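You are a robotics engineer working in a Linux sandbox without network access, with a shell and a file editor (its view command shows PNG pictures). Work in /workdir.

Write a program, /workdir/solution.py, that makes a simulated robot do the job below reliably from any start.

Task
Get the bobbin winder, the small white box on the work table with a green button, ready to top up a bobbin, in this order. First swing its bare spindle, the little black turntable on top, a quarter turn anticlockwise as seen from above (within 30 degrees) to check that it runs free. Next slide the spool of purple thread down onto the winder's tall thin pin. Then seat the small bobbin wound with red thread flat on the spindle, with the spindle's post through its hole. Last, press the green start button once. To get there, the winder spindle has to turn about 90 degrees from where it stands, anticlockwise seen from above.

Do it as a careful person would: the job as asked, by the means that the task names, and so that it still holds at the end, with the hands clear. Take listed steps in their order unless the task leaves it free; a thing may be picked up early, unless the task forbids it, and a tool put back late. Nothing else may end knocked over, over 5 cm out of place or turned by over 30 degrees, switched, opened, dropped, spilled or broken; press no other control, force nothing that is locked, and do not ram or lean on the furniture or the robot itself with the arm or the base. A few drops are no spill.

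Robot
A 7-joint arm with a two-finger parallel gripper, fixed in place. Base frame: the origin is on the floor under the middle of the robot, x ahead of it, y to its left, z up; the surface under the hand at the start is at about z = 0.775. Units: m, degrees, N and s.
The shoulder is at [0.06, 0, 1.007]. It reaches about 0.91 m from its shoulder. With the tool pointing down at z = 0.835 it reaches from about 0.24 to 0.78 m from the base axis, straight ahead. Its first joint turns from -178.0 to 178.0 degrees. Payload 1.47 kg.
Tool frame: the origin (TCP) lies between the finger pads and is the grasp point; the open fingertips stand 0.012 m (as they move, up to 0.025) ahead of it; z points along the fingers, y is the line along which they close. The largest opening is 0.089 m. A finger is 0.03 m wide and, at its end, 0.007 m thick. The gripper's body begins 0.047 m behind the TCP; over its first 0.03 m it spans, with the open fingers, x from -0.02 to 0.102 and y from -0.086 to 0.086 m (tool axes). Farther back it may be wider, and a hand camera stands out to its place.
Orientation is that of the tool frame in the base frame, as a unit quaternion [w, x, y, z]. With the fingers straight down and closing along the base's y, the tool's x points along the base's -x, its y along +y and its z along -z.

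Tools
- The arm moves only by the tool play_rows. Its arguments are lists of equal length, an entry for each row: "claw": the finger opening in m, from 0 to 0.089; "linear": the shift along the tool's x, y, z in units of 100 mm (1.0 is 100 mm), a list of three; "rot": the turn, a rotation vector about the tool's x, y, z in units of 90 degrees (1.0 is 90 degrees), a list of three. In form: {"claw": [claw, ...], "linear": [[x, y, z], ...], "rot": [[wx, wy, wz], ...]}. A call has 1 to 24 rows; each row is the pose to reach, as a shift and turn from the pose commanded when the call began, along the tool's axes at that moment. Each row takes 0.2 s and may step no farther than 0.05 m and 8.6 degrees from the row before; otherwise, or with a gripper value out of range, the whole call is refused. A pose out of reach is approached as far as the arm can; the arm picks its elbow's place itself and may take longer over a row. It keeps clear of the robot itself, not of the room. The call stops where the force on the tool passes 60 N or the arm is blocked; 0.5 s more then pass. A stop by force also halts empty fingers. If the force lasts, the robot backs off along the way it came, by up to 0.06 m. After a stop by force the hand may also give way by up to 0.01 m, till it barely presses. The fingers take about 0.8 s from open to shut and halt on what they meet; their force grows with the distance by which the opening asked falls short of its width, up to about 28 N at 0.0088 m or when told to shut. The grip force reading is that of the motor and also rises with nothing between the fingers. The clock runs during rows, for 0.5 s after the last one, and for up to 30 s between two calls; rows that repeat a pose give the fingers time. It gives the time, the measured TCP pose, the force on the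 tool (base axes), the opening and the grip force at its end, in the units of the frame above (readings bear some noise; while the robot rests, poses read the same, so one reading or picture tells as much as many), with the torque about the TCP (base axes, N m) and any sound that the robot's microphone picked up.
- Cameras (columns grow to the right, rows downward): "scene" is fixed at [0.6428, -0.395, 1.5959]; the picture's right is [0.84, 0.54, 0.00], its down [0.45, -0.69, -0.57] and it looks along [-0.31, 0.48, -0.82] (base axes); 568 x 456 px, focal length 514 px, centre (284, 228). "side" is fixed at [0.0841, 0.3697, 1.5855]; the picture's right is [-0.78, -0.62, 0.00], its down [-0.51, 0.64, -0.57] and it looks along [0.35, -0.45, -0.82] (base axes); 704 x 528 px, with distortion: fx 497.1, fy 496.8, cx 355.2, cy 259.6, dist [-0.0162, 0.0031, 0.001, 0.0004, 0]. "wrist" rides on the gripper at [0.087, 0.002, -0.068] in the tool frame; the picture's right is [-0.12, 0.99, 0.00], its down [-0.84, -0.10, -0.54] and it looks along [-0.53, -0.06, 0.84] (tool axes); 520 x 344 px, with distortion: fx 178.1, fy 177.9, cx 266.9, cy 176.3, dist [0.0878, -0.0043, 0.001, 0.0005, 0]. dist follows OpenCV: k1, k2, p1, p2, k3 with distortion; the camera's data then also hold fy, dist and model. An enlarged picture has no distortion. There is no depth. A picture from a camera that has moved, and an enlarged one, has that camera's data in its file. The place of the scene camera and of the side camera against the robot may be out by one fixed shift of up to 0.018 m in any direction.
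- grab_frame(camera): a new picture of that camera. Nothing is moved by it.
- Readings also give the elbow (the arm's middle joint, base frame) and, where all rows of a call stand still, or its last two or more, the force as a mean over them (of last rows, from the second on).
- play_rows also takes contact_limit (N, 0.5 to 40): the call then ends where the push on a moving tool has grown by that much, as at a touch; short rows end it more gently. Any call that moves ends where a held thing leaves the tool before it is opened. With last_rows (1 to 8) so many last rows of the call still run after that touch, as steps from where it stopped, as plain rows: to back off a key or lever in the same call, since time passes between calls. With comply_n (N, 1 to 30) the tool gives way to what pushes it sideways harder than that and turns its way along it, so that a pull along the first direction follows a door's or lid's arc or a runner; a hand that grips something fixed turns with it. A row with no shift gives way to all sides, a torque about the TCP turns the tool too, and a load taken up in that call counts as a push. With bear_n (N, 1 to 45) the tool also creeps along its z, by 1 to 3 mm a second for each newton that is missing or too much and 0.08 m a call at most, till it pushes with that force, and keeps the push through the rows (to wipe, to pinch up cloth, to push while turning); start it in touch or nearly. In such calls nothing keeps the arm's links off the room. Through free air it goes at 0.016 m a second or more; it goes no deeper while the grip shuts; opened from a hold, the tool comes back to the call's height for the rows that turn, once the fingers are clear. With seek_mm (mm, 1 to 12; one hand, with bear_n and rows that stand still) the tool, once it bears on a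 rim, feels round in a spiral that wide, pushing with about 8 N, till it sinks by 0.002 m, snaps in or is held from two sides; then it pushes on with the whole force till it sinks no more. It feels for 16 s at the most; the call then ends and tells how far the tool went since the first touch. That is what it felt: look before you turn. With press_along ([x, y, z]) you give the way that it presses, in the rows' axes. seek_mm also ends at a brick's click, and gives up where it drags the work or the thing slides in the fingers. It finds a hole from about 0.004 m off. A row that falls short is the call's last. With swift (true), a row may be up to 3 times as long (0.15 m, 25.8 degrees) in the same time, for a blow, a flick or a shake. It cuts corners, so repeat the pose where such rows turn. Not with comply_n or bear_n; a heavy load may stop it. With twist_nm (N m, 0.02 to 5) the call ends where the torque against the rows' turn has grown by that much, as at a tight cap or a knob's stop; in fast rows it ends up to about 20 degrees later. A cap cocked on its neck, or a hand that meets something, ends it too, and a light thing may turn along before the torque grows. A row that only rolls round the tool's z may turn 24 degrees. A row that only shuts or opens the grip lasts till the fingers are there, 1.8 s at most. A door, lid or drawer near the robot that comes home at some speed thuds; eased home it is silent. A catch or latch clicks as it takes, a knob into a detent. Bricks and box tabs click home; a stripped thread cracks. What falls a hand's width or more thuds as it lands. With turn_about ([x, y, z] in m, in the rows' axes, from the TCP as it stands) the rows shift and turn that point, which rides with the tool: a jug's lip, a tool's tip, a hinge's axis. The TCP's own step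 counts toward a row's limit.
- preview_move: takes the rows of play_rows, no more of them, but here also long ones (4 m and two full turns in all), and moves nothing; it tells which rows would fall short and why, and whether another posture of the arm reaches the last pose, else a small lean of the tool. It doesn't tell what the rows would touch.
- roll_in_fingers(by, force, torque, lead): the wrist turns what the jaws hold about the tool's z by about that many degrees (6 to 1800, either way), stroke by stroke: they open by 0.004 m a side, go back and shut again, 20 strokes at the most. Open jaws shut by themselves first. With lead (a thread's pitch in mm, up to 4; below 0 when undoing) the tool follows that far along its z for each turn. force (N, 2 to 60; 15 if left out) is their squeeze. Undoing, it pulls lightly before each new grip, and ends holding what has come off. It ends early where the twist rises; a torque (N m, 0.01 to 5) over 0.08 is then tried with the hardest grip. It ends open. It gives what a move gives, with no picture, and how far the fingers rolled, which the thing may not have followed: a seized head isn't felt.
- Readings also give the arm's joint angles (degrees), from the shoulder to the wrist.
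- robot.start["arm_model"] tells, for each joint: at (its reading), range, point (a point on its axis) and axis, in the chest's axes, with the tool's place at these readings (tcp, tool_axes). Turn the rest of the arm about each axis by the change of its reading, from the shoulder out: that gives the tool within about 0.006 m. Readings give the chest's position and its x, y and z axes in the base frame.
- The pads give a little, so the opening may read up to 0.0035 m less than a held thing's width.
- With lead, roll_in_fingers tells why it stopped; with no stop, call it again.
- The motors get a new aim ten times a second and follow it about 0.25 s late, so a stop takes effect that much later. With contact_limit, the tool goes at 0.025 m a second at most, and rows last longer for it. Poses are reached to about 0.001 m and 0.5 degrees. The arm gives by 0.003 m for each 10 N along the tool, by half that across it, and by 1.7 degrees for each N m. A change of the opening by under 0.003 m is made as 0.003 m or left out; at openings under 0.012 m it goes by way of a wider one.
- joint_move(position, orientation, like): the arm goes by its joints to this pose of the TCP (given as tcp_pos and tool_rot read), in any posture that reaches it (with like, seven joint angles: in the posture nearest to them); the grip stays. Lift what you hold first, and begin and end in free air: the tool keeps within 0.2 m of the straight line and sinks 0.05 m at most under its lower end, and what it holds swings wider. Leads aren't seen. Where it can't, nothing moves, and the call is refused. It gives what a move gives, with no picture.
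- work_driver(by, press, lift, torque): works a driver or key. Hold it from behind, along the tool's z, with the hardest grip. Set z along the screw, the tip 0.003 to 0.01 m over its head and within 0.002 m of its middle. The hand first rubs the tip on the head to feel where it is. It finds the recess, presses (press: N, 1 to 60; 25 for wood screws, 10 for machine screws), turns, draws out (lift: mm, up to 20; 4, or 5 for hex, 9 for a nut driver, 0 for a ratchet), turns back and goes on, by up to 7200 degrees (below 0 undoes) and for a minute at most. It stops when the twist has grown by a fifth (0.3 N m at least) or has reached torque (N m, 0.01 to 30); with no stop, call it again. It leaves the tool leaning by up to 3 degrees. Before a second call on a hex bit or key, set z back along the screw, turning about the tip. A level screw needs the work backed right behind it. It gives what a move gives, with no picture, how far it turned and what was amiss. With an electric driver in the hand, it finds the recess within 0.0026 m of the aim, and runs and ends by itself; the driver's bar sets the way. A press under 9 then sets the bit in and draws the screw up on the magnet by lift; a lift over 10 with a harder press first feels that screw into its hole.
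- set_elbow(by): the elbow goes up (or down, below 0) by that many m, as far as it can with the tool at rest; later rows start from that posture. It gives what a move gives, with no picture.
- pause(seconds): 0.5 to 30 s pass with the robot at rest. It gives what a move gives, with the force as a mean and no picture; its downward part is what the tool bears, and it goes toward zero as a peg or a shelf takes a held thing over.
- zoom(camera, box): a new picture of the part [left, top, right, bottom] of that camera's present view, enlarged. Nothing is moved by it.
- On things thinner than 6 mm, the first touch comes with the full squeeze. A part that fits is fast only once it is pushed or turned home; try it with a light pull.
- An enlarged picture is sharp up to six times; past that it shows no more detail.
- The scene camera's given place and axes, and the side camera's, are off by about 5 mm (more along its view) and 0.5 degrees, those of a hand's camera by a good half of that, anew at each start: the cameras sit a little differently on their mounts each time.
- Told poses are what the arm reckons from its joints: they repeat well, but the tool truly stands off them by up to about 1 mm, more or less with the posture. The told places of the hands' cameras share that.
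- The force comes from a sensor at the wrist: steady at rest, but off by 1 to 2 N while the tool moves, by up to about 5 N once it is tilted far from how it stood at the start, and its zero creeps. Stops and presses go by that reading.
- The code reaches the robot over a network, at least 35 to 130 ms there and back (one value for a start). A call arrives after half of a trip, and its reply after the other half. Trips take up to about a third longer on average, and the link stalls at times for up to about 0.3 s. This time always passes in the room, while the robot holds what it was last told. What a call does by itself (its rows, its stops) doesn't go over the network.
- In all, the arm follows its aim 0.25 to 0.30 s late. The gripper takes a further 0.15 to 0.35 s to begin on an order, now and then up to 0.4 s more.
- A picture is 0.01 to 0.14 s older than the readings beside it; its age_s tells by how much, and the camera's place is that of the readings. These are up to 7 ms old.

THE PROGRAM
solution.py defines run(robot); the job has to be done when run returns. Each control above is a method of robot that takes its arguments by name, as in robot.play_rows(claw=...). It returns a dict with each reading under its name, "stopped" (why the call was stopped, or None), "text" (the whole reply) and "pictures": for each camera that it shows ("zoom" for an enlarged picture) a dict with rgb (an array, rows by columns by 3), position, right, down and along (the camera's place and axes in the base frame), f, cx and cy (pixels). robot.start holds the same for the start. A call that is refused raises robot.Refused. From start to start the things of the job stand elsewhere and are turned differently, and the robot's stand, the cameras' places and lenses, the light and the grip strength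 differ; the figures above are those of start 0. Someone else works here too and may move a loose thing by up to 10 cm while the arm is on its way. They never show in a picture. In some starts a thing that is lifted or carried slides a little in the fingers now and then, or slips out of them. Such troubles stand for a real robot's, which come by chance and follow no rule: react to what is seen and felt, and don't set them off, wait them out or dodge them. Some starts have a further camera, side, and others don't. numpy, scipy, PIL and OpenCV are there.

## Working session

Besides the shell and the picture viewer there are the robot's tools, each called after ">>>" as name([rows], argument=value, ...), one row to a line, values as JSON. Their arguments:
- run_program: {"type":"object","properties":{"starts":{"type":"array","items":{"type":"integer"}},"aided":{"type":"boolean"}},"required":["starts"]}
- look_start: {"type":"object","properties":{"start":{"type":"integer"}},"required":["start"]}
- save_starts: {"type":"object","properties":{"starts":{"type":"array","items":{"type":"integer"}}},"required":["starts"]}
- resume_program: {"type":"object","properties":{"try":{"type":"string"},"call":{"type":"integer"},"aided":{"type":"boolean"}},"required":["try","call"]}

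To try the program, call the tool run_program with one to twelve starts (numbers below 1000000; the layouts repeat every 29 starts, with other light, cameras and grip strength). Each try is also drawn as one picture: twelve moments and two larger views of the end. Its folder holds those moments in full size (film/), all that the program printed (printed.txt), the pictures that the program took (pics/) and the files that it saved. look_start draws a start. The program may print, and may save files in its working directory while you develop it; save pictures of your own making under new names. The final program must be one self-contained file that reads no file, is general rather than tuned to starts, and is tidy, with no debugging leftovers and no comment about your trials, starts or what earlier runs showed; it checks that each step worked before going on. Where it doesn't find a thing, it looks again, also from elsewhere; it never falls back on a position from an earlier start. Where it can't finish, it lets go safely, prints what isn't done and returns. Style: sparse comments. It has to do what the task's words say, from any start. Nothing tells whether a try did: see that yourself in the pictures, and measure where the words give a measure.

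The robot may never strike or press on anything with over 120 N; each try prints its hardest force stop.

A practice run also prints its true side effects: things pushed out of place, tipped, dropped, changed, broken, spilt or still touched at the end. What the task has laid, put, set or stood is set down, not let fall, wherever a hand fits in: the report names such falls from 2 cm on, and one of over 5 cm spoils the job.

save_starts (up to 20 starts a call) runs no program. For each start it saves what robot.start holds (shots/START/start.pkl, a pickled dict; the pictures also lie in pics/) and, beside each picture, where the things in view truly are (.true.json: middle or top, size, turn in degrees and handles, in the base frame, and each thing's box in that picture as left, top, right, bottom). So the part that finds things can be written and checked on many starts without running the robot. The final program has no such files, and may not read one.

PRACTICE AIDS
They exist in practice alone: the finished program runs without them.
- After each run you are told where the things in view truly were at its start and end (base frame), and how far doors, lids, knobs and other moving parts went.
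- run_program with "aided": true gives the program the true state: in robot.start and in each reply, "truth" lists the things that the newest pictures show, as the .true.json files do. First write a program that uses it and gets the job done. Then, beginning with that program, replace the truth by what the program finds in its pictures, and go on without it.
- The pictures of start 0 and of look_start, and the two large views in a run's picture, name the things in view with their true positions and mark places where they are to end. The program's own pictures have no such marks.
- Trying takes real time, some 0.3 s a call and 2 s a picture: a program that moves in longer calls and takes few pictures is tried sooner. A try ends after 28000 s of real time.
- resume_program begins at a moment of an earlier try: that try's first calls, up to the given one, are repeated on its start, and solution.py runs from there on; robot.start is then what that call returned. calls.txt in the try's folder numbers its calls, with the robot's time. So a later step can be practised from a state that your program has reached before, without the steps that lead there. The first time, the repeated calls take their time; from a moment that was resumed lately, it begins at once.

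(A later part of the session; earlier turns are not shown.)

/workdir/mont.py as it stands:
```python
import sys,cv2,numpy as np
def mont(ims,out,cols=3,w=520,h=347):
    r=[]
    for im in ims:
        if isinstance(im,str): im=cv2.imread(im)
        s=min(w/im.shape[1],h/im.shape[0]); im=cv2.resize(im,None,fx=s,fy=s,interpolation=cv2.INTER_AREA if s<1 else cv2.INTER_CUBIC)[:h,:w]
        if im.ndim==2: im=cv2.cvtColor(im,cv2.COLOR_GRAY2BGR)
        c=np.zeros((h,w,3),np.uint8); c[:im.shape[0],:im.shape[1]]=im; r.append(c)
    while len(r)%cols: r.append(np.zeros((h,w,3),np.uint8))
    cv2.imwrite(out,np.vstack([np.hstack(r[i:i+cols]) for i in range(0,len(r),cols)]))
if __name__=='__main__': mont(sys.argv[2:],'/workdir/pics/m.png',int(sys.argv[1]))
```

```bash
cd /workdir && cat src/b_motion.py
```

```text
# ---------------------------------------------------------------- moving

SHOULDER = np.array([0.06, 0.0, 1.007])
UPPER_ARM, FOREARM, WRIST, WRIST_OFFSET = 0.2977, 0.3512, 0.247, 0.076
TIP, FINGER_HALF_WIDTH, WIDEST = 0.0255, 0.015, 0.089
TWISTS = range(-150, 151, 15)

Option = namedtuple("Option", "cost poses opening")


class Held(namedtuple("Held", "part centre axis")):
    """A part between the fingers, in the tool's axes."""

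    @property
    def foot(self):
        return self.centre - self.part.half * self.axis

    @property
    def lean(self):
        """The tool's lean at which the part stands upright."""
        return bearing([-self.axis[2], self.axis[0]])


class Pose(namedtuple("Pose", "pos heading lean")):
    """A tool pose with level jaws: heading points to the camera's side, and lean lifts that side."""

    @classmethod
    def at(cls, point, twist, lean=0.0, offset=(0.0, 0.0, 0.0)):
        """The pose that puts the tool's point offset on point, headed twist away from the arm's direction."""
        pose = cls(point, bearing(point - SHOULDER) + twist, lean)
        return pose.moved(-pose.rot @ offset)

    @property
    def rot(self):
        (x, y, _), (cos, sin, _) = towards(self.heading), towards(self.lean)
        return np.array([[x * cos, y, x * sin], [y * cos, -x, y * sin], [sin, 0.0, -cos]])

    def moved(self, shift):
        return self._replace(pos=self.pos + shift)

    def back(self, distance):
        return self.moved(-distance * self.rot[:, 2])

    def between(self, other, share):
        return Pose(*(mine + (theirs - mine) * share for mine, theirs in zip(self, other)))

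    def way_to(self, other):
        """The length of a move, with turns counted as lengths."""
        return max(norm(other.pos - self.pos), 0.004 * np.hypot(other.heading - self.heading, other.lean - self.lean))


def twist_of(heading, point):
    return wrap(heading - bearing(point - SHOULDER))


class Arm:
    def __init__(self, robot):
        self.robot = robot
        self.claw = WIDEST
        self.held = None
        self.read(robot.start)

    def read(self, reply):
        self.reply = reply
        self.pos = np.array(reply["tcp_pos"])
        self.rot = Rotation.from_quat(np.roll(reply["tool_rot"], -1)).as_matrix()
        self.width = reply["grip_width"]
        self.lift = reply.get("mean force", reply["wrist_force"])[2]
        roughly = bearing(self.pos - SHOULDER) - reply["joint angles"][6]
        self.pose = Pose(self.pos, roughly + wrap(bearing(self.rot[:, 1]) + 90 - roughly),
                         bearing([-self.rot[2, 2], self.rot[2, 0]]))
        if self.held and ("left the tool" in str(reply["stopped"]) or self.width < self.claw + 0.002):
            name, self.held = self.held.part.name, None
            raise Failed(f"the {name} slipped out of the fingers")

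    def rows(self, poses, pos, rot):
        turns = [np.zeros(3)]
        for pose in poses:
            turn = Rotation.from_matrix(rot.T @ pose.rot).as_rotvec(degrees=True) / 90
            turns.append(min(turn, turn - 4 * unit(turn), key=lambda same: norm(same - turns[-1])))
        return {"claw": [self.claw] * len(poses), "linear": [((pose.pos - pos) @ rot * 10).tolist() for pose in poses],
                "rot": [turn.tolist() for turn in turns[1:]]}

    def can_follow(self, poses):
        stops = [self.pose] + poses
        rows = [a.between(b, share) for a, b in zip(stops, stops[1:])
                for share in np.linspace(0, 1, 2 + int(a.way_to(b) / 0.3))[1:]]
        try:
            return "fall short" not in self.robot.preview_move(**self.rows(rows, self.pos, self.rot))["text"]
        except self.robot.Refused:
            return False

    def try_move(self, goal, stride=None, **options):
        """Move in a straight line, easing in and out; tells whether the arm got there."""
        stride = stride or (0.022 if self.held else 0.03)
        count = int(1.5 * self.pose.way_to(goal) / stride) + 2
        poses = [self.pose.between(goal, t * t * (3 - 2 * t)) for t in np.arange(1, count + 1) / count] + [goal]
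        base = self.pos, self.rot
        for first in range(0, len(poses), 24):
            chunk = poses[first:first + 24]
            self.read(self.robot.play_rows(**self.rows(chunk, *base), **options))
            if self.reply["stopped"]:
                return False
            base = chunk[-1].pos, chunk[-1].rot
        return self.pose.way_to(goal) < 0.015

    def move(self, goal, stride=None, **options):
        if not self.try_move(goal, stride, **options):
            raise Failed(f"the arm did not get there ({self.reply['stopped'] or 'out of reach'})")

    def shift(self, *shifts):
        """Small shifts from the pose last commanded, which keeps up any push; then a rest."""
        linear = [(shift @ self.rot * 10).tolist() for shift in shifts + shifts[-1:] * 2]
        self.read(self.robot.play_rows(claw=[self.claw] * len(linear), linear=linear, rot=[[0, 0, 0]] * len(linear)))

    def grip(self, opening):
        if abs(opening - self.claw) > 1e-4:
            self.claw = float(opening)
            self.shift(np.zeros(3))

    def raise_elbow(self):
        """Put an elbow that has drifted aside back over the line from shoulder to wrist."""
        aside = towards(bearing(self.pose.back(WRIST).pos - SHOULDER) + 90)
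        if abs((self.reply["elbow"] - SHOULDER) @ aside) > 0.05 and abs(self.reply["joint angles"][6]) < 135:
            self.read(self.robot.set_elbow(by=0.2))

    def in_hand(self, fix):
        axis = fix.axis @ self.rot
        axis = unit(axis * ([0, 1, 0] if abs(axis[1]) > 0.7 else [1, 0, 1]))
        return Held(fix.part, (fix.centre - self.pos) @ self.rot * [1, 0, 1], -axis if axis[2] > 0 else axis)

    def settle(self, point, offset, tolerance, detour=0.0):
        """Bring the tool's point offset to point. The arm drops tiny steps, but not those made by a detour."""
        for attempt in range(14 if detour else 3):
            miss = point - self.pos - self.rot @ offset
            if norm(miss[:2]) < tolerance * (1 + attempt / 12) and abs(miss[2]) < 0.001:
                break
            out = 0.75 * miss + detour * towards(self.pose.heading + 45 + 90 * attempt)
            self.shift(out, 0.75 * miss)


def hand_boxes(opening):
    """The hand as boxes in the tool's axes: their middles, half sizes and the gap that each should keep."""
    half = opening / 2
    x0, x1, y, z0, z1, gaps = np.array([(-FINGER_HALF_WIDTH, FINGER_HALF_WIDTH, half + 0.007, TIP - 0.016, TIP, 0.004),
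                                        (-0.016, 0.016, half + 0.015, TIP - 0.04, TIP - 0.016, 0.005),
                                        (-0.018, 0.018, half + 0.034, -0.047, TIP - 0.04, 0.008),
                                        (-0.02, 0.02, 0.066 + 0.23 * opening, -0.09, -0.047, 0.012),
                                        (-0.062, 0.04, 0.058, -0.17, -0.07, 0.016),
                                        (0.04, 0.112, 0.03, -0.14, -0.05, 0.016),
                                        (-0.045, 0.045, 0.045, -0.29, -0.17, 0.022)]).T
    return np.stack([x0 + x1, 0 * y, z0 + z1], axis=1) / 2, np.stack([x1 - x0, 2 * y, z1 - z0], axis=1) / 2, gaps


def arm_links(pose):
    """The axes of wrist and forearm with the elbow up, or None for a pose that the arm can hardly take."""
    along = pose.rot[:, 2]
    wrist = head = pose.back(WRIST).pos
    forearm = outward = unit((head - SHOULDER) * [1, 1, 0])
    for _ in range(3):
        hinge = unit(np.cross(forearm, along))
        wrist = head + WRIST_OFFSET * np.cross(hinge, along)
        line, reach = unit(wrist - SHOULDER), norm(wrist - SHOULDER)
        cosine = (reach ** 2 + FOREARM ** 2 - UPPER_ARM ** 2) / (2 * reach * FOREARM)
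        cos, sin, _ = towards(np.degrees(np.arccos(min(1.0, cosine))) + 12.75)
        forearm = cos * line - sin * unit(UP - line[2] * line)
    if not 0.2 < reach < 0.64 or forearm @ along > 0.95 or hinge @ np.cross(UP, outward) < -0.5:
        return None
    return [(wrist - 0.04 * hinge, wrist + 0.04 * hinge), (wrist, wrist - 0.3 * forearm)]


def distance_to_line(points, one, other):
    share = np.clip((points - one) @ (other - one) / ((other - one) @ (other - one)), 0, 1)
    return norm(points - one - share[:, None] * (other - one), axis=1).min(initial=1.0)


def solidify(points, table, cell):
    """Thin the points out, and take all that isn't high up as solid down to the table."""
    high = points[:, 2] > table + 0.23
    keys = np.round(points / cell).astype(int)
    keys[~high, 2] = 0
    order = np.argsort(-points[:, 2])
    kept = order[np.unique(keys[order], axis=0, return_index=True)[1]]
    below = (points[kept[~high[kept]]] - np.arange(0.015, 0.23, 0.015)[:, None, None] * UP).reshape(-1, 3)
    return np.concatenate([points[kept], below[below[:, 2] > table + 0.01]])


class Room:
    """What is in the hand's way: the table top and points on the things above it."""

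    def __init__(self, table, points):
        self.table, self.points = table, points

    def without(self, fix):
        """The room less that part and whatever it stands on."""
        offsets = (self.points - fix.centre) * [1, 1, 0.6]
        along = offsets @ fix.axis
        across = norm(offsets - np.outer(along, fix.axis), axis=1)
        own = (np.abs(along) < fix.part.half + 0.005) & (across < fix.part.radius + 0.004)
        under = (self.points[:, 2] < fix.floor + 0.005) & (apart(self.points, fix.centre) < 0.06)
        return Room(self.table, self.points[~own & ~under])

    def hides(self, point, eye, beyond=0.0):
        return distance_to_line(self.points[apart(self.points, point) > beyond], eye, point) < 0.008

    def clearance(self, pose, opening, held=None, margin=0.0):
        """The least gap round hand and arm, as a share of the gap that is wanted there."""
        links = arm_links(pose)
        if links is None:
            return 0.0
        middles, halves, gaps = hand_boxes(opening)
        if held:
            size = held.part.half * np.abs(held.axis) + held.part.radius * np.sqrt(1.0001 - held.axis ** 2)
            middles, halves, gaps = np.vstack([middles, held.centre]), np.vstack([halves, size]), np.append(gaps, 0.004)
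        rot = pose.rot
        free = 2 * (pose.pos[2] + middles @ rot[2] - halves @ np.abs(rot[2]) - self.table)
        if not margin:
            free[0] = 1.0
        local = (self.points - pose.pos) @ rot
        local = local[(np.abs(local - [0.025, 0.0, -0.125]) < [0.135, 0.13, 0.22]).all(axis=1)]
        outside = np.maximum(np.abs(local[:, None] - middles) - halves, 0)
        free = np.minimum(free, np.sqrt(np.einsum("ijk,ijk->ij", outside, outside).min(axis=0, initial=1.0)))
        lowest = min(end[2] for link in links for end in link)
        tall = self.points[self.points[:, 2] > lowest - 0.11]
        round_arm = min(lowest - self.table, *(distance_to_line(tall, *link) for link in links)) - 0.052
        return min((free / (gaps + margin)).min(), round_arm / (0.025 + margin))

    def ranked(self, options, held):
        """The options that have room, by their cost and their lack of room."""
        heap = [(option.cost, index, False) for index, option in enumerate(options)]
        heapq.heapify(heap)
        while heap:
            cost, index, checked = heapq.heappop(heap)
            if checked:
                yield options[index]
                continue
            room = 1.5
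            for pose in reversed(options[index].poses):
                room = min(room, self.clearance(pose, options[index].opening, held)) if room > 0.3 else room
            if room > 0.3:
                heapq.heappush(heap, (cost + 3 * (1.5 / room - 1), index, True))

    def route(self, start, goal, opening, held):
        """A short free way with up to two corners, or None; a held part is kept low."""
        def room_at(pose):
            return self.clearance(pose, opening, held, margin=0.01)

        def free(i, j):
            if (i, j) not in known:
                count = int(stops[i].way_to(stops[j]) / 0.018) + 1
                spread = sorted(range(1, count), key=lambda k: -(k & -k))
                known[i, j] = all(room_at(stops[i].between(stops[j], k / count)) >= need for k in spread)
            return known[i, j]

        def cost(a, b):
            height = (a.pos[2] + b.pos[2]) / 2 - self.table
            return (a.way_to(b) + norm(a.pos - b.pos) + 0.05 * (a is not b)) * (height if held else 1.0)

        need, known, stops = max(0.05, min(1.0, 0.85 * room_at(start), 0.85 * room_at(goal))), {}, [start, goal]
        if free(0, 1):
            return [goal]
        asides = [np.zeros(3)] + [0.11 * towards(bearing(goal.pos) + angle) for angle in range(0, 360, 90)]
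        heights = (max(start.pos[2], goal.pos[2]), self.table + 0.22, self.table + 0.33, self.table + 0.45)
        for share, aside, z, end in itertools.product((0.0, 0.5, 1.0), asides, heights, (start, goal)):
            via = end._replace(pos=start.between(goal, share).pos * [1, 1, 0] + aside * (1 + (share == 0.5)) + z * UP)
            if abs(via.heading - bearing(via.pos - SHOULDER)) < 168 and room_at(via) >= need:
                stops.append(via)
        pairs = sorted(itertools.product(range(len(stops)), repeat=2), key=lambda pair: (
            cost(start, stops[pair[0]]) + cost(stops[pair[0]], stops[pair[1]]) + cost(stops[pair[1]], goal)))
        for i, j in pairs:
            if free(0, i) and free(j, 1) and free(i, j):
                return [stops[k] for k in dict.fromkeys((i, j)) if k > 1] + [goal]
        return None
```

```bash
cd /workdir && sed -n 1,420p src/c_job.py
```

```text
# ---------------------------------------------------------------- the job

ATTEMPTS = 8
SPARE, STAND_OFF, LIFT = 0.014, 0.065, 0.03
PECKS = (0, 1, -1, 1j, -1j, 0, 2, -2, 1.4 + 1.4j, -1.4 - 1.4j, 1.4 - 1.4j, -1.4 + 1.4j)


class Winder(namedtuple("Winder", "hub turn")):
    """The top of the spindle's disc, and how the winder is turned, as a complex factor."""

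    def point(self, place, height):
        return self.hub + [(place * self.turn).real, (place * self.turn).imag, height]

    def best_heading(self, place):
        """The heading with which a hand over that place sees both spindle and button."""
        return np.angle((BUTTON_PLACE / 2 - place) * self.turn, deg=True)


def grasps(fix, room, heading, upright):
    """Ways to grip the part, near that heading; with upright, only those in which it can be stood up."""
    part, height = fix.part, fix.centre[2] - fix.floor
    sides = [(twist, 2 * part.radius) for twist in TWISTS]
    if fix.tilt > 8:
        sides = [(twist_of(bearing(fix.axis) + turn, fix.centre), 2 * (part.half if turn % 180 else part.radius))
                 for turn in range(0, 360, 90 if fix.tilt > 70 and not upright else 180)]
    options = []
    for (twist, width), lean in itertools.product(sides, (0, 12, -12, 24, -24, 55, 45)):
        centred = Pose.at(fix.centre, twist, lean)
        standing = wrap(2 * (lean + bearing([fix.axis[2], fix.axis @ towards(centred.heading)]))) / 2 if upright else 0
        if abs(twist) > 162 or not -47 < standing < 68:
            continue
        cost = abs(wrap(centred.heading - heading)) / 240 + (abs(lean) + abs(standing)) / 20
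        cost += 2 * room.hides(fix.centre, fix.centre + centred.rot @ [0.09, 0.0, -0.09])
        cos, sin, _ = towards(lean)
        for aside, spare in itertools.product((0.0, -0.005, 0.005, -0.009, 0.009), (SPARE, SPARE / 2)):
            deepest = (height - 0.0015 - FINGER_HALF_WIDTH * abs(sin) - aside * sin) / cos
            for bite in {min(bite, deepest) for bite in (0.012, 0.002, -0.008)}:
                if bite > (-0.009 if height > 0.02 else 0.0015):
                    pose = centred.moved(-centred.rot @ [aside, 0.0, TIP - bite])
                    options.append(Option(cost + 70 * abs(aside) - 60 * bite - 50 * spare,
                                          [pose.back(STAND_OFF), pose.back(STAND_OFF / 2), pose, pose.moved(LIFT * UP)],
                                          width + spare))
    return options


class Job:
    def __init__(self, robot):
        self.robot = robot
        self.arm = Arm(robot)
        self.eyes = Eyes(robot, self.arm)
        self.table, self.points = ROUGH_TABLE_HEIGHT, np.zeros((0, 3))
        self.winder, self.pin_place, self.calibrated = None, PIN_PLACE, False
        self.turned, self.seated, self.pressed = 0.0, [], False
        self.release = None

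    # Getting about

    def room(self, working_at=None):
        """The obstacles, less the winder's own top round the place of work."""
        points = self.points
        if self.winder:
            pin = self.winder.point(self.pin_place, DECK)
            radius, top = (SPOOL.radius, 2 * SPOOL.half) if SPOOL in self.seated else (PIN_RADIUS, PIN_TOP - DECK)
            points = np.vstack([points] + [pin + circle(radius, z, 12)[0] for z in np.linspace(0, top, 5)])
        if working_at is not None:
            points = points[(apart(points, working_at) > 0.038) | (points[:, 2] > self.winder.hub[2] + 0.08)]
        return Room(self.table, points)

    def go_to_best(self, options, room):
        """Go to the first pose of the best option that has a free way and is in reach."""
        arm = self.arm
        for option in itertools.islice(room.ranked(options, arm.held), 20):
            opening = arm.width if arm.held else min(arm.claw, option.opening)
            route = self.room().route(arm.pose, option.poses[0], opening, arm.held)
            if route and arm.can_follow(route + option.poses[1:]):
                arm.grip(min(arm.claw, opening))
                for pose in route:
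                    arm.move(pose)
                if not arm.held:
                    arm.grip(option.opening)
                    arm.raise_elbow()
                return option
        raise Cramped("there is no room for the hand")

    def hover(self, point, height, heading, lean=0.0):
        """Go where the hand camera sees the point from the side, with about that heading."""
        room, options = self.room(), []
        for twist, aside, higher in itertools.product(TWISTS, (0.0, 0.05), (0.0, 0.05)):
            pose = Pose.at(point, twist, lean, (-aside, 0.0, height + higher))
            hidden = room.hides(point, pose.pos + pose.rot @ self.eyes.lens_place, beyond=0.035)
            cost = abs(wrap(pose.heading - heading)) / 90 + 15 * (aside + higher) + 2 * hidden
            options.append(Option(cost, [pose, pose.moved(-0.015 * UP)], 0.04))
        self.go_to_best(options, room)

    def overlook(self, point):
        """Go high up, where the hand camera looks down at the point."""
        reach = np.clip(norm(point[:2]), 0.42, 0.52)
        lean = 32 + np.clip(bearing([0.56, norm(point[:2]) - reach]), -20, 0)
        station = Pose.at(towards(bearing(point)) * reach + (self.table + 0.56) * UP, 0, lean, self.eyes.lens_place)
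        self.go_to_best([Option(0, [station], WIDEST)], self.room())
        return station

    def descend(self, pose, release):
        """Go down to the work by feel; release is the opening with which to come away."""
        self.release = release
        self.arm.move(pose, contact_limit=7)

    def withdraw(self):
        """Come away from the work: upward with a held part, else along the opened fingers."""
        arm = self.arm
        if arm.held:
            arm.move(arm.pose.moved(LIFT * UP), 0.012)
        else:
            arm.grip(self.release)
            arm.move(arm.pose.back(STAND_OFF), 0.015)
        self.release = None

    def push_down(self, floor, force, step=0.0022):
        """Push down in short steps till the hand stalls or passes floor, then ease off; tells if anything clicked."""
        arm, clicked = self.arm, False
        arm.shift(np.zeros(3))
        rest, top = arm.lift, arm.pos[2]
        for _ in range(60):
            before = arm.pos[2]
            arm.shift(-UP * np.clip(min(top - before, before - floor) - 0.006, step, 3 * step))
            clicked |= "click" in str(arm.reply.get("heard"))
            enough = 4 if clicked else 6 if arm.held and arm.pos[2] < floor + 0.004 else force
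            stalled = before - arm.pos[2] < 0.14 * step
            if arm.lift - rest > (enough if stalled else 46) or arm.pos[2] < floor or arm.reply["stopped"]:
                break
        for _ in range(20):
            if arm.held and arm.lift - rest > 2.5:
                arm.shift(UP * max(0.0012, 0.0003 * (arm.lift - rest)))
        return clicked

    def press_on(self, point, depth, force):
        """Press down on the point with shut fingers, by that depth at most; tells whether it clicked."""
        poses = [Pose.at(point, twist, 0.0, (0.0, 0.0, TIP + 0.003)) for twist in TWISTS]
        options = [Option(abs(pose.heading - self.arm.pose.heading) / 90,
                          [pose.back(0.025), pose, pose.back(-0.003 - depth), pose.back(STAND_OFF)], 0.0)
                   for pose in poses]
        pose = self.go_to_best(options, self.room(point)).poses[1]
        self.arm.settle(pose.pos, np.array([0.0, 0.0, 0.025]), 0.001)
        self.descend(pose, 0.0)
        return self.push_down(point[2] + TIP - depth, force, 0.0012)

    # Finding things

    def survey(self, point):
        """Map the obstacles, finely round the point; returns a view of it from above."""
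        station, wide, close = self.overlook(point), [], []
        for aside in [np.zeros(3)] + [0.065 * towards(station.heading + angle) for angle in (180, 90, 0, -90)]:
            self.arm.move(station.moved(aside))
            wide.append(self.eyes.whole())
            close.append(self.eyes.close_up(point, 0.13))
        if not all(close):
            raise Failed("the place is out of the hand camera's view")
        coarse, fine = stereo_points(wide, self.table, -0.1), stereo_points(close, self.table, self.table - 0.15)
        coarse = coarse[coarse[:, 2] > self.table + np.where(apart(coarse, point) > 0.09, 0.022, 0.07)]
        tall = self.points[self.points[:, 2] > self.table + 0.13]
        self.points = np.vstack([solidify(np.vstack([coarse, tall]), self.table, 0.012),
                                 solidify(fine[fine[:, 2] > self.table + 0.007], self.table, 0.003)])
        return close[0]

    def search(self, part, near):
        """Cameras and places that may show the part: from here, in enlarged tiles, then from elsewhere."""
        grid = np.array([(x, y, near[2]) for x in np.arange(-0.2, 0.9, 0.22) for y in np.arange(-0.77, 0.8, 0.22)])
        tiles = sorted(grid[np.abs(norm(grid[:, :2], axis=1) - 0.53) < 0.33], key=lambda tile: apart(tile, near))[:11]
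        for swing in (None, -55, 0, 55):
            if swing is not None:
                self.overlook(0.45 * towards(bearing(near) + swing))
            for tile, camera in itertools.product([None, near] + tiles, self.eyes.names):
                view = self.eyes.whole(camera) if tile is None else self.eyes.close_up(tile, 0.14, camera)
                for place in likely_places(view, part, near[2])[:3] if view else ():
                    yield camera, place

    def see_winder(self, view, near, within):
        """Take the winder's place from its start button and its spindle, bare or not; tells whether both show."""
        button = view and locate(view, BUTTON, near, within)
        for mark in (DISC, BOBBIN) if button else ():
            spindle = locate(view, mark, button.at_height(near[2]), abs(BUTTON_PLACE), [UP])
            if not spindle:
                continue
            z = self.table - FOOT if self.calibrated else spindle.floor
            hub = spindle.at_height(z + mark.half) - mark.half * UP
            turn = complex(*(button.at_height(z + BUTTON_TOP) - hub)[:2]) / BUTTON_PLACE
            if abs(abs(turn) - 1) < 0.12:
                self.winder, self.table = Winder(hub, turn), z + FOOT
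                return True
        return False

    def find_winder(self):
        near = self.winder.hub if self.winder else np.array([0.55, 0.0, self.table - FOOT])
        for camera, place in self.search(BUTTON, near):
            if self.see_winder(self.eyes.close_up(place, 0.08, camera), place, 0.02):
                place = self.winder.point(BUTTON_PLACE, BUTTON_TOP)
                self.see_winder(self.survey(place), place, 0.12)
                return
        raise Hopeless("the winder is nowhere to be seen")

    def stand_over(self, place, height):
        """Hover over that place on the winder and sight the winder afresh; returns the place."""
        for aside in (0, 45, 0, -45, 0):
            point, middle = self.winder.point(place, height), self.winder.point(BUTTON_PLACE / 2, BUTTON_TOP)
            self.hover(point, 0.085, self.winder.best_heading(place) + aside)
            if any(self.see_winder(self.eyes.close_up(middle, radius), middle, radius) for radius in (0.05, 0.13)):
                if apart(self.winder.point(place, height), point) < 0.015:
                    return self.winder.point(place, height)
                self.survey(self.winder.point(BUTTON_PLACE, BUTTON_TOP))
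            elif aside:
                self.find_winder()
        raise Failed("the winder doesn't show from close by")

    def calibrate(self):
        """View the spindle from all round, which gives its height and the hand camera's true pose."""
        hub, fixes, tools = self.stand_over(0, 0.0), [], []
        for twist, lean, height in ((-140, 0, 0.07), (-90, 25, 0.08), (-50, 0, 0.07), (0, 0, 0.16),
                                    (50, 0, 0.07), (90, 25, 0.08), (140, 0, 0.07)):
            self.hover(hub, height, bearing(hub - SHOULDER) + twist, lean)
            fix = self.eyes.look_for(DISC, hub, 0.012)
            if fix:
                fixes.append(fix)
                tools.append(self.arm.rot)
            elif self.eyes.look_for(DISC, hub, 0.11):
                raise Failed("the winder is no longer where it was")
        if len(fixes) < 5:
            raise Failed("the spindle doesn't show from all round")
        self.eyes.mount, hub = solve_mount(fixes, tools)
        self.table, self.calibrated = hub[2] + FOOT, True

    def measure_pin(self):
        tip = self.stand_over(self.pin_place, PIN_TOP)
        foot, views = self.winder.point(self.pin_place, DECK), []
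        for aside in (0, -70):
            self.hover(tip, 0.055, bearing(self.winder.hub - tip) + aside)
            views.append(self.eyes.close_up((foot + tip) / 2, 0.035))
        pin = locate_pin(views, foot)
        if pin is not None:
            self.pin_place = complex(*(pin - self.winder.hub)[:2]) / self.winder.turn

    def inspect(self, part, place, heading):
        """Find the part with the hand camera from close by."""
        for aside in (0, 110, -110):
            self.hover(place, 0.11, heading + aside)
            fix = self.eyes.look_for(part, place, 0.04) or self.eyes.look_for(part, place, 0.12)
            fix = fix and self.eyes.look_for(part, fix.centre, 0.008)
            if fix:
                return fix
        return None

    def find(self, part, near, heading):
        """Find the loose part, with the obstacles round it mapped."""
        tried = []
        for camera, place in self.search(part, near * [1, 1, 0] + (self.table + part.half) * UP):
            fix = all(apart(place, other) > 0.02 for other in tried) and self.eyes.look_for(part, place, 0.02, camera)
            for _ in range(3 if fix else 0):
                place = fix.at_height(max(fix.centre[2], self.table + min(part.half, part.radius)))
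                self.survey(place)
                fix = self.inspect(part, place, heading)
                if not fix:
                    tried.append(place)
                    self.overlook(0.45 * towards(bearing(place) - 55))
                    break
                if apart(fix.centre, place) < 0.04 and (apart(self.points, fix.centre) < part.radius + part.half).any():
                    return fix
        raise Hopeless(f"the {part.name} is nowhere to be seen")

    def look_at_held(self):
        """See how the part sits in the fingers; tells whether it has slid."""
        arm, old = self.arm, self.arm.held
        axes = [arm.rot @ Pose(None, 0.0, old.lean + angle).rot[2] for angle in range(0, 180, 15)]
        fix = self.eyes.look_for(old.part, arm.pos + arm.rot @ old.centre, 0.008, axes=axes,
                                 normal=arm.rot @ unit(self.eyes.lens_place - old.centre), depth=0.02)
        if not fix:
            return False
        new = arm.in_hand(fix)
        slid = norm(new.foot - old.foot) > 0.001 or abs(new.lean - old.lean) > 3
        arm.held = new if slid else Held(old.part, (old.centre + new.centre) / 2, unit(old.axis + new.axis))
        return slid

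    # Handling the parts

    def pick_up(self, fix, heading, upright=True):
        arm, part, room = self.arm, fix.part, self.room().without(fix)
        option = self.go_to_best(grasps(fix, room, heading, upright), room)
        pose = option.poses[2]
        for stand_off in (STAND_OFF, 0.0):
            seen = self.eyes.look_for(part, fix.centre, 0.008)
            if not seen or norm(seen.centre - fix.centre) > 0.006 or abs(seen.axis @ fix.axis) < 0.96:
                raise Failed(f"the {part.name} is no longer where it was")
            pose, fix = pose.moved(seen.centre - fix.centre), seen
            if stand_off:
                arm.settle(pose.pos, np.array([0.0, 0.0, stand_off]), 0.0006, detour=0.003)
                self.descend(pose, option.opening)
        held = arm.in_hand(fix)
        width = 2 * (part.half if held.axis[1] else part.radius)
        arm.grip(width - 0.009)
        if abs(arm.width - width) > 0.004:
            raise Failed(f"the fingers missed the {part.name}")
        arm.held, self.points = held, Room(self.table, self.points).without(fix).points
        self.withdraw()

    def set_down(self):
        """Lower the held part till it rests on what is under it, and let go."""
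        arm = self.arm
        self.release = arm.width + SPARE
        if arm.try_move(arm.pose.moved((self.table + 0.01 - arm.pos[2]) * UP), 0.004, contact_limit=4):
            raise Failed(f"there is nothing under the {arm.held.part.name}")
        arm.held = None
        self.withdraw()

    def set_aside(self, lean):
        """Set the held part down on a free spot before the winder; a lying one goes crosswise to the arm."""
        room, held, options = self.room(), self.arm.held, []
        for nearer, swing in itertools.product((0.13, 0.18, 0.23), range(-12, 13, 6)):
            spot = (norm(self.winder.hub[:2]) - nearer) * towards(bearing(self.winder.hub) + swing)
            crowding = 0.2 / (apart(room.points, spot).min() + 0.001)
            for twist in TWISTS:
                pose = Pose.at(spot + (self.table + 0.04) * UP, twist, lean, held.centre)
                options.append(Option(crowding + 2 * abs(pose.rot @ held.axis @ unit(spot))
                                      + abs(pose.heading - self.arm.pose.heading) / 360, [pose], self.arm.width + SPARE))
        self.go_to_best(options, room)
        self.set_down()

    def line_up(self, point, tolerance):
        """Hold the part upright with the middle of its underside at the point."""
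        arm = self.arm
        for _ in range(5):
            lean = arm.held.lean if abs(arm.held.lean) > 2 else 0.0
            pose = Pose.at(point, arm.pose.heading - bearing(point - SHOULDER), lean, arm.held.foot)
            if arm.pose.way_to(pose) < 0.006 or arm.try_move(pose, contact_limit=5):
                arm.settle(point, arm.held.foot, tolerance, detour=0.003)
                if not self.look_at_held():
                    return
            arm.shift(0.006 * UP)
            self.look_at_held()
        raise Failed(f"the {arm.held.part.name} can't be lined up")

    def peg_of(self, part):
        """The place of its peg on the winder, and the heights of the peg's top and foot."""
        return (self.pin_place, PIN_TOP, DECK) if part is SPOOL else (0, POST_TOP, 0.0)

    def slide_on(self):
        """Put the held part over its peg, push it down and let go."""
        arm, part = self.arm, self.arm.held.part
        place, top, foot = self.peg_of(part)
        tip, options = self.stand_over(place, top), []
        self.look_at_held()
        for twist in TWISTS:
            home = Pose.at(self.winder.point(place, foot), twist, arm.held.lean, arm.held.foot)
            options.append(Option(abs(home.heading - arm.pose.heading) / 90,
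                                  [home.moved((top - foot + 0.02) * UP), home, home.back(STAND_OFF)], arm.width + SPARE))
        self.release = self.go_to_best(options, self.room(tip)).opening
        play = part.rings[0] - PIN_RADIUS
        for index, peck in enumerate(PECKS):
            aim = tip + play * abs(peck) * towards(arm.pose.heading + np.angle(peck, deg=True))
            self.line_up(aim + 0.003 * UP, 0.35 * play)
            touch = (tip - arm.rot @ arm.held.foot)[2]
            self.push_down(touch - (top - foot) - 0.003, 30 if index and not peck else 10)
            if arm.pos[2] < touch - 0.003:
                arm.held = None
                self.withdraw()
                return
            arm.shift((touch + 0.003 - arm.pos[2]) * UP)
        raise Failed(f"the {part.name} doesn't go over its peg")

    def gap_under(self, fix):
        """How far the part sits above the foot of its peg, or None if it isn't on the peg."""
        if not fix:
            return None
        place, top, foot = self.peg_of(fix.part)
        seat = self.winder.point(place, foot + fix.part.half)
        gap = fix.centre[2] - seat[2]
        return gap if apart(fix.centre, seat) < 0.005 and fix.tilt < 8 and gap < top - foot - 0.0015 else None

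    def look_at_seat(self, part):
        place, _, foot = self.peg_of(part)
        seat = self.winder.point(place, foot + part.half)
        return self.eyes.look_for(part, seat, 0.015) or self.inspect(part, seat, self.arm.pose.heading)

    # The steps

    def turn_spindle(self, attempt):
        arm = self.arm
        if not attempt:
            arm.try_move(arm.pose.moved((self.table + 0.42 - arm.pos[2]) * UP))
        if not self.calibrated:
            self.find_winder()
            self.calibrate()
            self.measure_pin()
        hub, grip, options = self.stand_over(0, 0.0), np.array([0.0, 0.0, TIP + 0.0035]), []
        for twist in range(TWISTS[0], TWISTS[-1] - 89, 15):
            sweep = [Pose.at(hub, twist + angle, 0.0, grip) for angle in range(0, 91, 18)]
            options.append(Option(abs(sweep[0].heading - arm.pose.heading) / 180,
                                  [sweep[0].back(0.03), *sweep, sweep[-1].back(STAND_OFF)], 0.03))
        self.descend(self.go_to_best(options, self.room(hub)).poses[1], 0.03)
        disc = self.eyes.look_for(DISC, hub, 0.008)
        if not disc or apart(disc.at_height(hub[2]), hub) > 0.005:
            raise Failed("the spindle is not between the fingers")
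        arm.settle(disc.at_height(hub[2]), grip, 0.0004, detour=0.003)
        arm.grip(0.0)
        if not 0.002 < arm.width < 0.008:
            raise Failed("the fingers missed the spindle's post")
        before = arm.pose
        arm.try_move(before._replace(heading=before.heading + 90 - self.turned), twist_nm=0.3)
        self.turned += arm.pose.heading - before.heading
        self.withdraw()
        if abs(self.turned - 90) > 10:
            raise Failed("the spindle doesn't run free")

    def put_on(self, part, attempt):
        place, _, foot = self.peg_of(part)
        heading = self.winder.best_heading(place) + (0, 0, 100, -100)[attempt % 4]
        fix = self.find(part, self.arm.pos if attempt else 0.7 * self.winder.hub, heading)
        if fix.floor > self.table + 0.035:
            self.stand_over(0, POST_TOP)
        if self.gap_under(fix) is None:
            try:
```

```bash
cd /workdir && sed -n '421,$p' src/c_job.py; cat src/z_trace.py; cat build.sh; cat show.py
```

```text
                self.pick_up(fix, heading)
            except Cramped:
                self.pick_up(fix, heading, upright=False)
                self.set_aside(self.arm.pose.lean)
                raise Failed(f"the {part.name} lay badly and was moved into the open") from None
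            self.slide_on()
            fix = self.look_at_seat(part)
        gap = self.gap_under(fix)
        if gap is not None and gap > 0.0015:
            self.press_on(self.winder.point(place, foot + gap + 2 * part.half), gap + 0.003, 20 + 8 * min(attempt, 3))
            self.withdraw()
            gap = self.gap_under(self.look_at_seat(part))
        if gap is None or gap > 0.002:
            raise Failed(f"the {part.name} is not down on its seat")
        self.seated.append(part)

    def press_start(self, attempt):
        if not self.pressed:
            self.stand_over(0, POST_TOP)
            self.pressed = self.press_on(self.winder.point(BUTTON_PLACE, BUTTON_TOP), 0.007, 44)
            self.withdraw()
        if not self.pressed:
            raise Hopeless("the start button gave no click")

    def recover(self):
        """Come away from the work with empty fingers, and let what has fallen come to rest."""
        arm, troubles = self.arm, (Failed, self.robot.Refused)
        with suppress(*troubles):
            if self.release is not None:
                self.withdraw()
            if arm.held:
                self.set_aside(arm.held.lean if abs(arm.held.lean - arm.pose.lean) < 45 else arm.pose.lean)
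        with suppress(*troubles):
            if arm.held:
                self.set_down()
        with suppress(*troubles):
            arm.read(self.robot.pause(seconds=3))

    def do(self, name, step):
        for attempt in range(ATTEMPTS):
            try:
                step(attempt)
                return True
            except (Failed, self.robot.Refused) as trouble:
                print(f"Trying to {name}: {trouble}.")
                self.recover()
                if isinstance(trouble, Hopeless) or self.arm.held:
                    break
        return False


def run(robot):
    job = Job(robot)
    steps = {"turn the spindle": job.turn_spindle,
             "slide the spool onto the pin": lambda attempt: job.put_on(SPOOL, attempt),
             "seat the bobbin": lambda attempt: job.put_on(BOBBIN, attempt),
             "press the start button": job.press_start}
    left = list(itertools.dropwhile(lambda name: job.do(name, steps[name]), steps))
    with suppress(Failed, robot.Refused):
        job.overlook(job.arm.pos)
    print(f"Not done: {', '.join(left)}." if left else "The winder is ready and started.")


# ---- development tracing (not part of the final program)
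import pickle, time, traceback, sys
np.set_printoptions(suppress=True, linewidth=220, precision=1)
_T = {'depth': 0, 'job': None, 'truth': {}, 'n': 0, 'calls': 0, 'log': [], 'draw': {}}


def _fmt(v):
    if isinstance(v, Fix):
        name = {'purple': 'thread spool', 'red': 'wound bobbin', 'dark': 'winder bobbin seat'}.get(v.part.colour)
        t = _T['truth'].get(name)
        err = f" err{(v.centre - t.get('centre', t.get('top'))) * 1000}" if t else ''
        return f"Fix({v.part.colour} {v.centre * 1000} tilt {v.tilt:.1f} m{v.match:.2f} #{getattr(v.view, 'n', '')}{err})"
    if isinstance(v, Part): return v.colour
    if isinstance(v, Pose): return f"Pose({v.pos * 1000} h{v.heading:.0f} l{v.lean:.1f})"
    if isinstance(v, Held): return f"Held({np.round(v.centre * 1000, 2).tolist()} {v.lean:.1f})"
    if isinstance(v, Option): return f"Opt({v.cost:.2f} {_fmt(v.poses[0])} w{v.opening * 1000:.0f})"
    if isinstance(v, View): return f"#{getattr(v, 'n', '')}"
    if isinstance(v, np.ndarray): return str(v * 1000) if v.size < 8 else f"arr{v.shape}"
    if isinstance(v, float): return f"{v:.4g}"
    if isinstance(v, complex): return f"{v:.4f}"
    if isinstance(v, (list, tuple)): return '[' + ', '.join(map(_fmt, v)) + ']' if len(v) < 5 else f"list{len(v)}"
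    if isinstance(v, (Room, Job, Arm, Eyes, dict)): return ''
    return str(v)


def _say(*a):
    print(f"{_T['calls']:4d} " + ' ' * _T['depth'] + ' '.join(map(str, a)))


def _trace(owner, name, enter=False, extra=None):
    old = owner[name] if isinstance(owner, dict) else getattr(owner, name, None)
    if old is None: return

    def new(*a, **k):
        args = ' '.join(filter(None, map(_fmt, a))); t = time.process_time()
        if enter: _say('>', name, args)
        _T['depth'] += 1
        try:
            r = old(*a, **k)
        finally:
            _T['depth'] -= 1
        t = time.process_time() - t
        if not enter or r is not None or extra:
            _say('<' if enter else '-', name, '' if enter else args, '=', _fmt(r), extra(r, *a) if extra else '', f"({t:.0f}s)" if t > 2 else '')
        return r
    owner.__setitem__(name, new) if isinstance(owner, dict) else setattr(owner, name, new)


def _drawn(r, view, *a):
    if r and hasattr(view, 'n'):
        im = _T['draw'][view.n]; fr = frame_about(r.axis); P = outline(r.part, (view.pos - r.centre) @ fr)[0]
        for u in view.project(P @ fr.T + r.centre)[::2]: cv2.circle(im, (int(u[0] * 16), int(u[1] * 16)), 8, (0, 255, 255), -1, cv2.LINE_AA, 4)
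    return ''


for _n in 'find_winder survey stand_over calibrate measure_pin turn_spindle inspect find pick_up slide_on line_up press_on put_on press_start recover look_at_seat push_down set_aside set_down'.split():
    _trace(Job, _n, True)
_trace(Job, 'go_to_best', extra=lambda r, s, o, room: f"clear {min(room.clearance(p, r.opening, s.arm.held) for p in r.poses):.2f} j{np.round(s.arm.reply['joint angles']).astype(int)} t{s.arm.reply['time']}")
_trace(Job, 'see_winder', extra=lambda r, s, *a: r and f"{np.round(s.winder.hub * 1000, 2).tolist()} {abs(s.winder.turn):.4f} {np.angle(s.winder.turn, deg=True):.2f} pin {s.pin_place:.4f}")
_trace(Job, 'look_at_held', extra=lambda r, s: _fmt(s.arm.held))
_trace(Arm, 'in_hand', extra=lambda r, s, f: f"y {((f.centre - s.pos) @ s.rot)[1] * 1000:.2f}")
_trace(Arm, 'settle', extra=lambda r, s, p, o, *a: np.round((p - s.pos - s.rot @ o) * 1000, 2).tolist())
_trace(globals(), 'locate', extra=_drawn)
_trace(globals(), 'locate_pin'); _trace(globals(), 'solve_mount')
_old_route, _old_view, _old_shift, _old_survey = Room.route, Eyes.view, Arm.shift, Job.survey


def _route(s, *a):
    t = time.process_time(); r = _old_route(s, *a)
    if not r or len(r) > 1: _say('- route', _fmt(a[0]), _fmt(r), f"{time.process_time() - t:.1f}s")
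    return r


def _view(s, camera, picture):
    v = _old_view(s, camera, picture); _T['n'] += 1; v.n = _T['n']; _T['draw'][v.n] = v.rgb[:, :, ::-1].copy()
    _T['log'].append(('view', v.n, camera, dict(picture, rgb=cv2.imencode('.png', picture['rgb'])[1]), v.cast, s.mount, s.arm.pos, s.arm.rot))
    return v


def _shift(s, *a):
    _old_shift(s, *a)
    if sys._getframe(1).f_code.co_name in ('push_down', 'grip', 'ease_off'):
        _say('.', f"{a[0][2] * 1000:.1f}", s.pos * 1000, np.array(s.reply.get('mean force', s.reply['wrist_force'])), s.width, s.reply.get('heard', ''))


def _survey(s, point):
    r = _old_survey(s, point); _T['log'].append(('cloud', _T['calls'], point, s.table, s.points.astype(np.float32))); return r


Room.route, Eyes.view, Arm.shift, Job.survey = _route, _view, _shift, _survey


class _Robot:
    def __init__(s, r): s.r, s.start, s.Refused = r, r.start, r.Refused

    def __getattr__(s, name):
        def call(**k):
            _T['calls'] += 1; d = getattr(s.r, name)(**k); seen = {}
            for t in d.get('truth') or []:
                if t['name'] != 'thread spool' or abs(max(t.get('size', [0])) - .054) < .01: seen.setdefault(t['name'], t)
            _T['truth'].update(seen)
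            if d.get('stopped') or d.get('heard'): _say('!', name, d.get('stopped'), d.get('heard'), d.get('tcp_pos'), d.get('wrist_force'))
            if name == 'preview_move' and 'short' in d['text']: _say('!', d['text'][:150])
            if 'tcp_pos' in d: _T['log'].append(('arm', _T['calls'], {x: d[x] for x in d if x not in ('pictures', 'text', 'truth')}))
            return d
        return call


_old_run = run


def run(robot):
    try:
        _old_run(_Robot(robot))
    except Exception:
        traceback.print_exc(file=sys.stdout)
    _T['log'].append(('start', robot.start))
    pickle.dump(_T['log'], open('log.pkl', 'wb'))
    pickle.dump({n: cv2.imencode('.jpg', im)[1] for n, im in _T['draw'].items()}, open('drawn.pkl', 'wb'))
    _say('END pictures', _T['n'])
cd /workdir; if [ "$1" = final ]; then cat src/a_vision.py src/b_motion.py src/c_job.py > solution.py; else cat src/a_vision.py src/b_motion.py src/c_job.py src/z_trace.py $1 > solution.py; fi; python3 -c "import solution" && wc -l solution.py
import sys,pickle,glob,cv2
from mont import mont
run=glob.glob(f'/workdir/runs/{sys.argv[1]}*')[0] if '_' not in sys.argv[1] else f'/workdir/runs/{sys.argv[1]}'
D=pickle.load(open(run+'/drawn.pkl','rb')); ns=[]
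for a in sys.argv[2:]:
    ns+=list(range(int(a.split('-')[0]),int(a.split('-')[-1])+1))
ims=[]
for n in ns or list(D):
    if n in D:
        im=cv2.imdecode(D[n],1); cv2.putText(im,str(n),(5,30),0,1,(0,0,255),2); ims.append(im)
c=2 if len(ims)<5 else 3 if len(ims)<10 else 4 if len(ims)<21 else 6
mont(ims,'/workdir/pics/m.png',c,1560//c,1032//c)
```

```bash
cd /workdir && ls runs && grep -n "Trying to" runs/011_start*/printed.txt; wc -l runs/011_start*/printed.txt; ls runs/011_start0
```

```text
002_start0
003_start0
004_start0
005_start0
006_start11
006_start3
008_start1
009_start1
010_start1
011_start0
011_start10
011_start11
011_start2
runs/011_start0/printed.txt:122:Trying to slide the spool onto the pin: the purple spool can't be lined up.
runs/011_start0/printed.txt:154:Trying to slide the spool onto the pin: the purple spool slipped out of the fingers.
runs/011_start0/printed.txt:226:Trying to slide the spool onto the pin: the purple spool is not down on its seat.
runs/011_start0/printed.txt:318:Trying to seat the bobbin: the red bobbin is not down on its seat.
runs/011_start0/printed.txt:349:Trying to seat the bobbin: there is no room for the hand.
runs/011_start0/printed.txt:421:Trying to seat the bobbin: the arm did not get there (out of reach).
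runs/011_start0/printed.txt:450:Trying to seat the bobbin: there is no room for the hand.
runs/011_start0/printed.txt:481:Trying to seat the bobbin: there is no room for the hand.
runs/011_start0/printed.txt:511:Trying to seat the bobbin: there is no room for the hand.
runs/011_start0/printed.txt:547:Trying to seat the bobbin: there is no room for the hand.
runs/011_start10/printed.txt:77:Trying to slide the spool onto the pin: the purple spool is no longer where it was.
runs/011_start10/printed.txt:100:Trying to slide the spool onto the pin: the purple spool is no longer where it was.
runs/011_start10/printed.txt:123:Trying to slide the spool onto the pin: the purple spool is no longer where it was.
runs/011_start10/printed.txt:253:Trying to seat the bobbin: the red bobbin can't be lined up.
runs/011_start10/printed.txt:283:Trying to seat the bobbin: the red bobbin is no longer where it was.
runs/011_start11/printed.txt:204:Trying to seat the bobbin: the red bobbin is not down on its seat.
runs/011_start2/printed.txt:75:Trying to slide the spool onto the pin: the purple spool is no longer where it was.
runs/011_start2/printed.txt:99:Trying to slide the spool onto the pin: the purple spool is no longer where it was.
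runs/011_start2/printed.txt:130:Trying to slide the spool onto the pin: the purple spool slipped out of the fingers.
runs/011_start2/printed.txt:154:Trying to slide the spool onto the pin: the purple spool is no longer where it was.
runs/011_start2/printed.txt:175:Trying to slide the spool onto the pin: there is no room for the hand.
runs/011_start2/printed.txt:209:Trying to slide the spool onto the pin: the purple spool lay badly and was moved into the open.
runs/011_start2/printed.txt:234:Trying to slide the spool onto the pin: the purple spool slipped out of the fingers.
runs/011_start2/printed.txt:331:Trying to seat the bobbin: the red bobbin is no longer where it was.
runs/011_start2/printed.txt:355:Trying to seat the bobbin: the red bobbin is no longer where it was.
   614 runs/011_start0/printed.txt
   375 runs/011_start10/printed.txt
   258 runs/011_start11/printed.txt
   449 runs/011_start2/printed.txt
  1696 total
calls.txt
drawn.pkl
film
film.png
log.pkl
pics
printed.txt
solution.py
```

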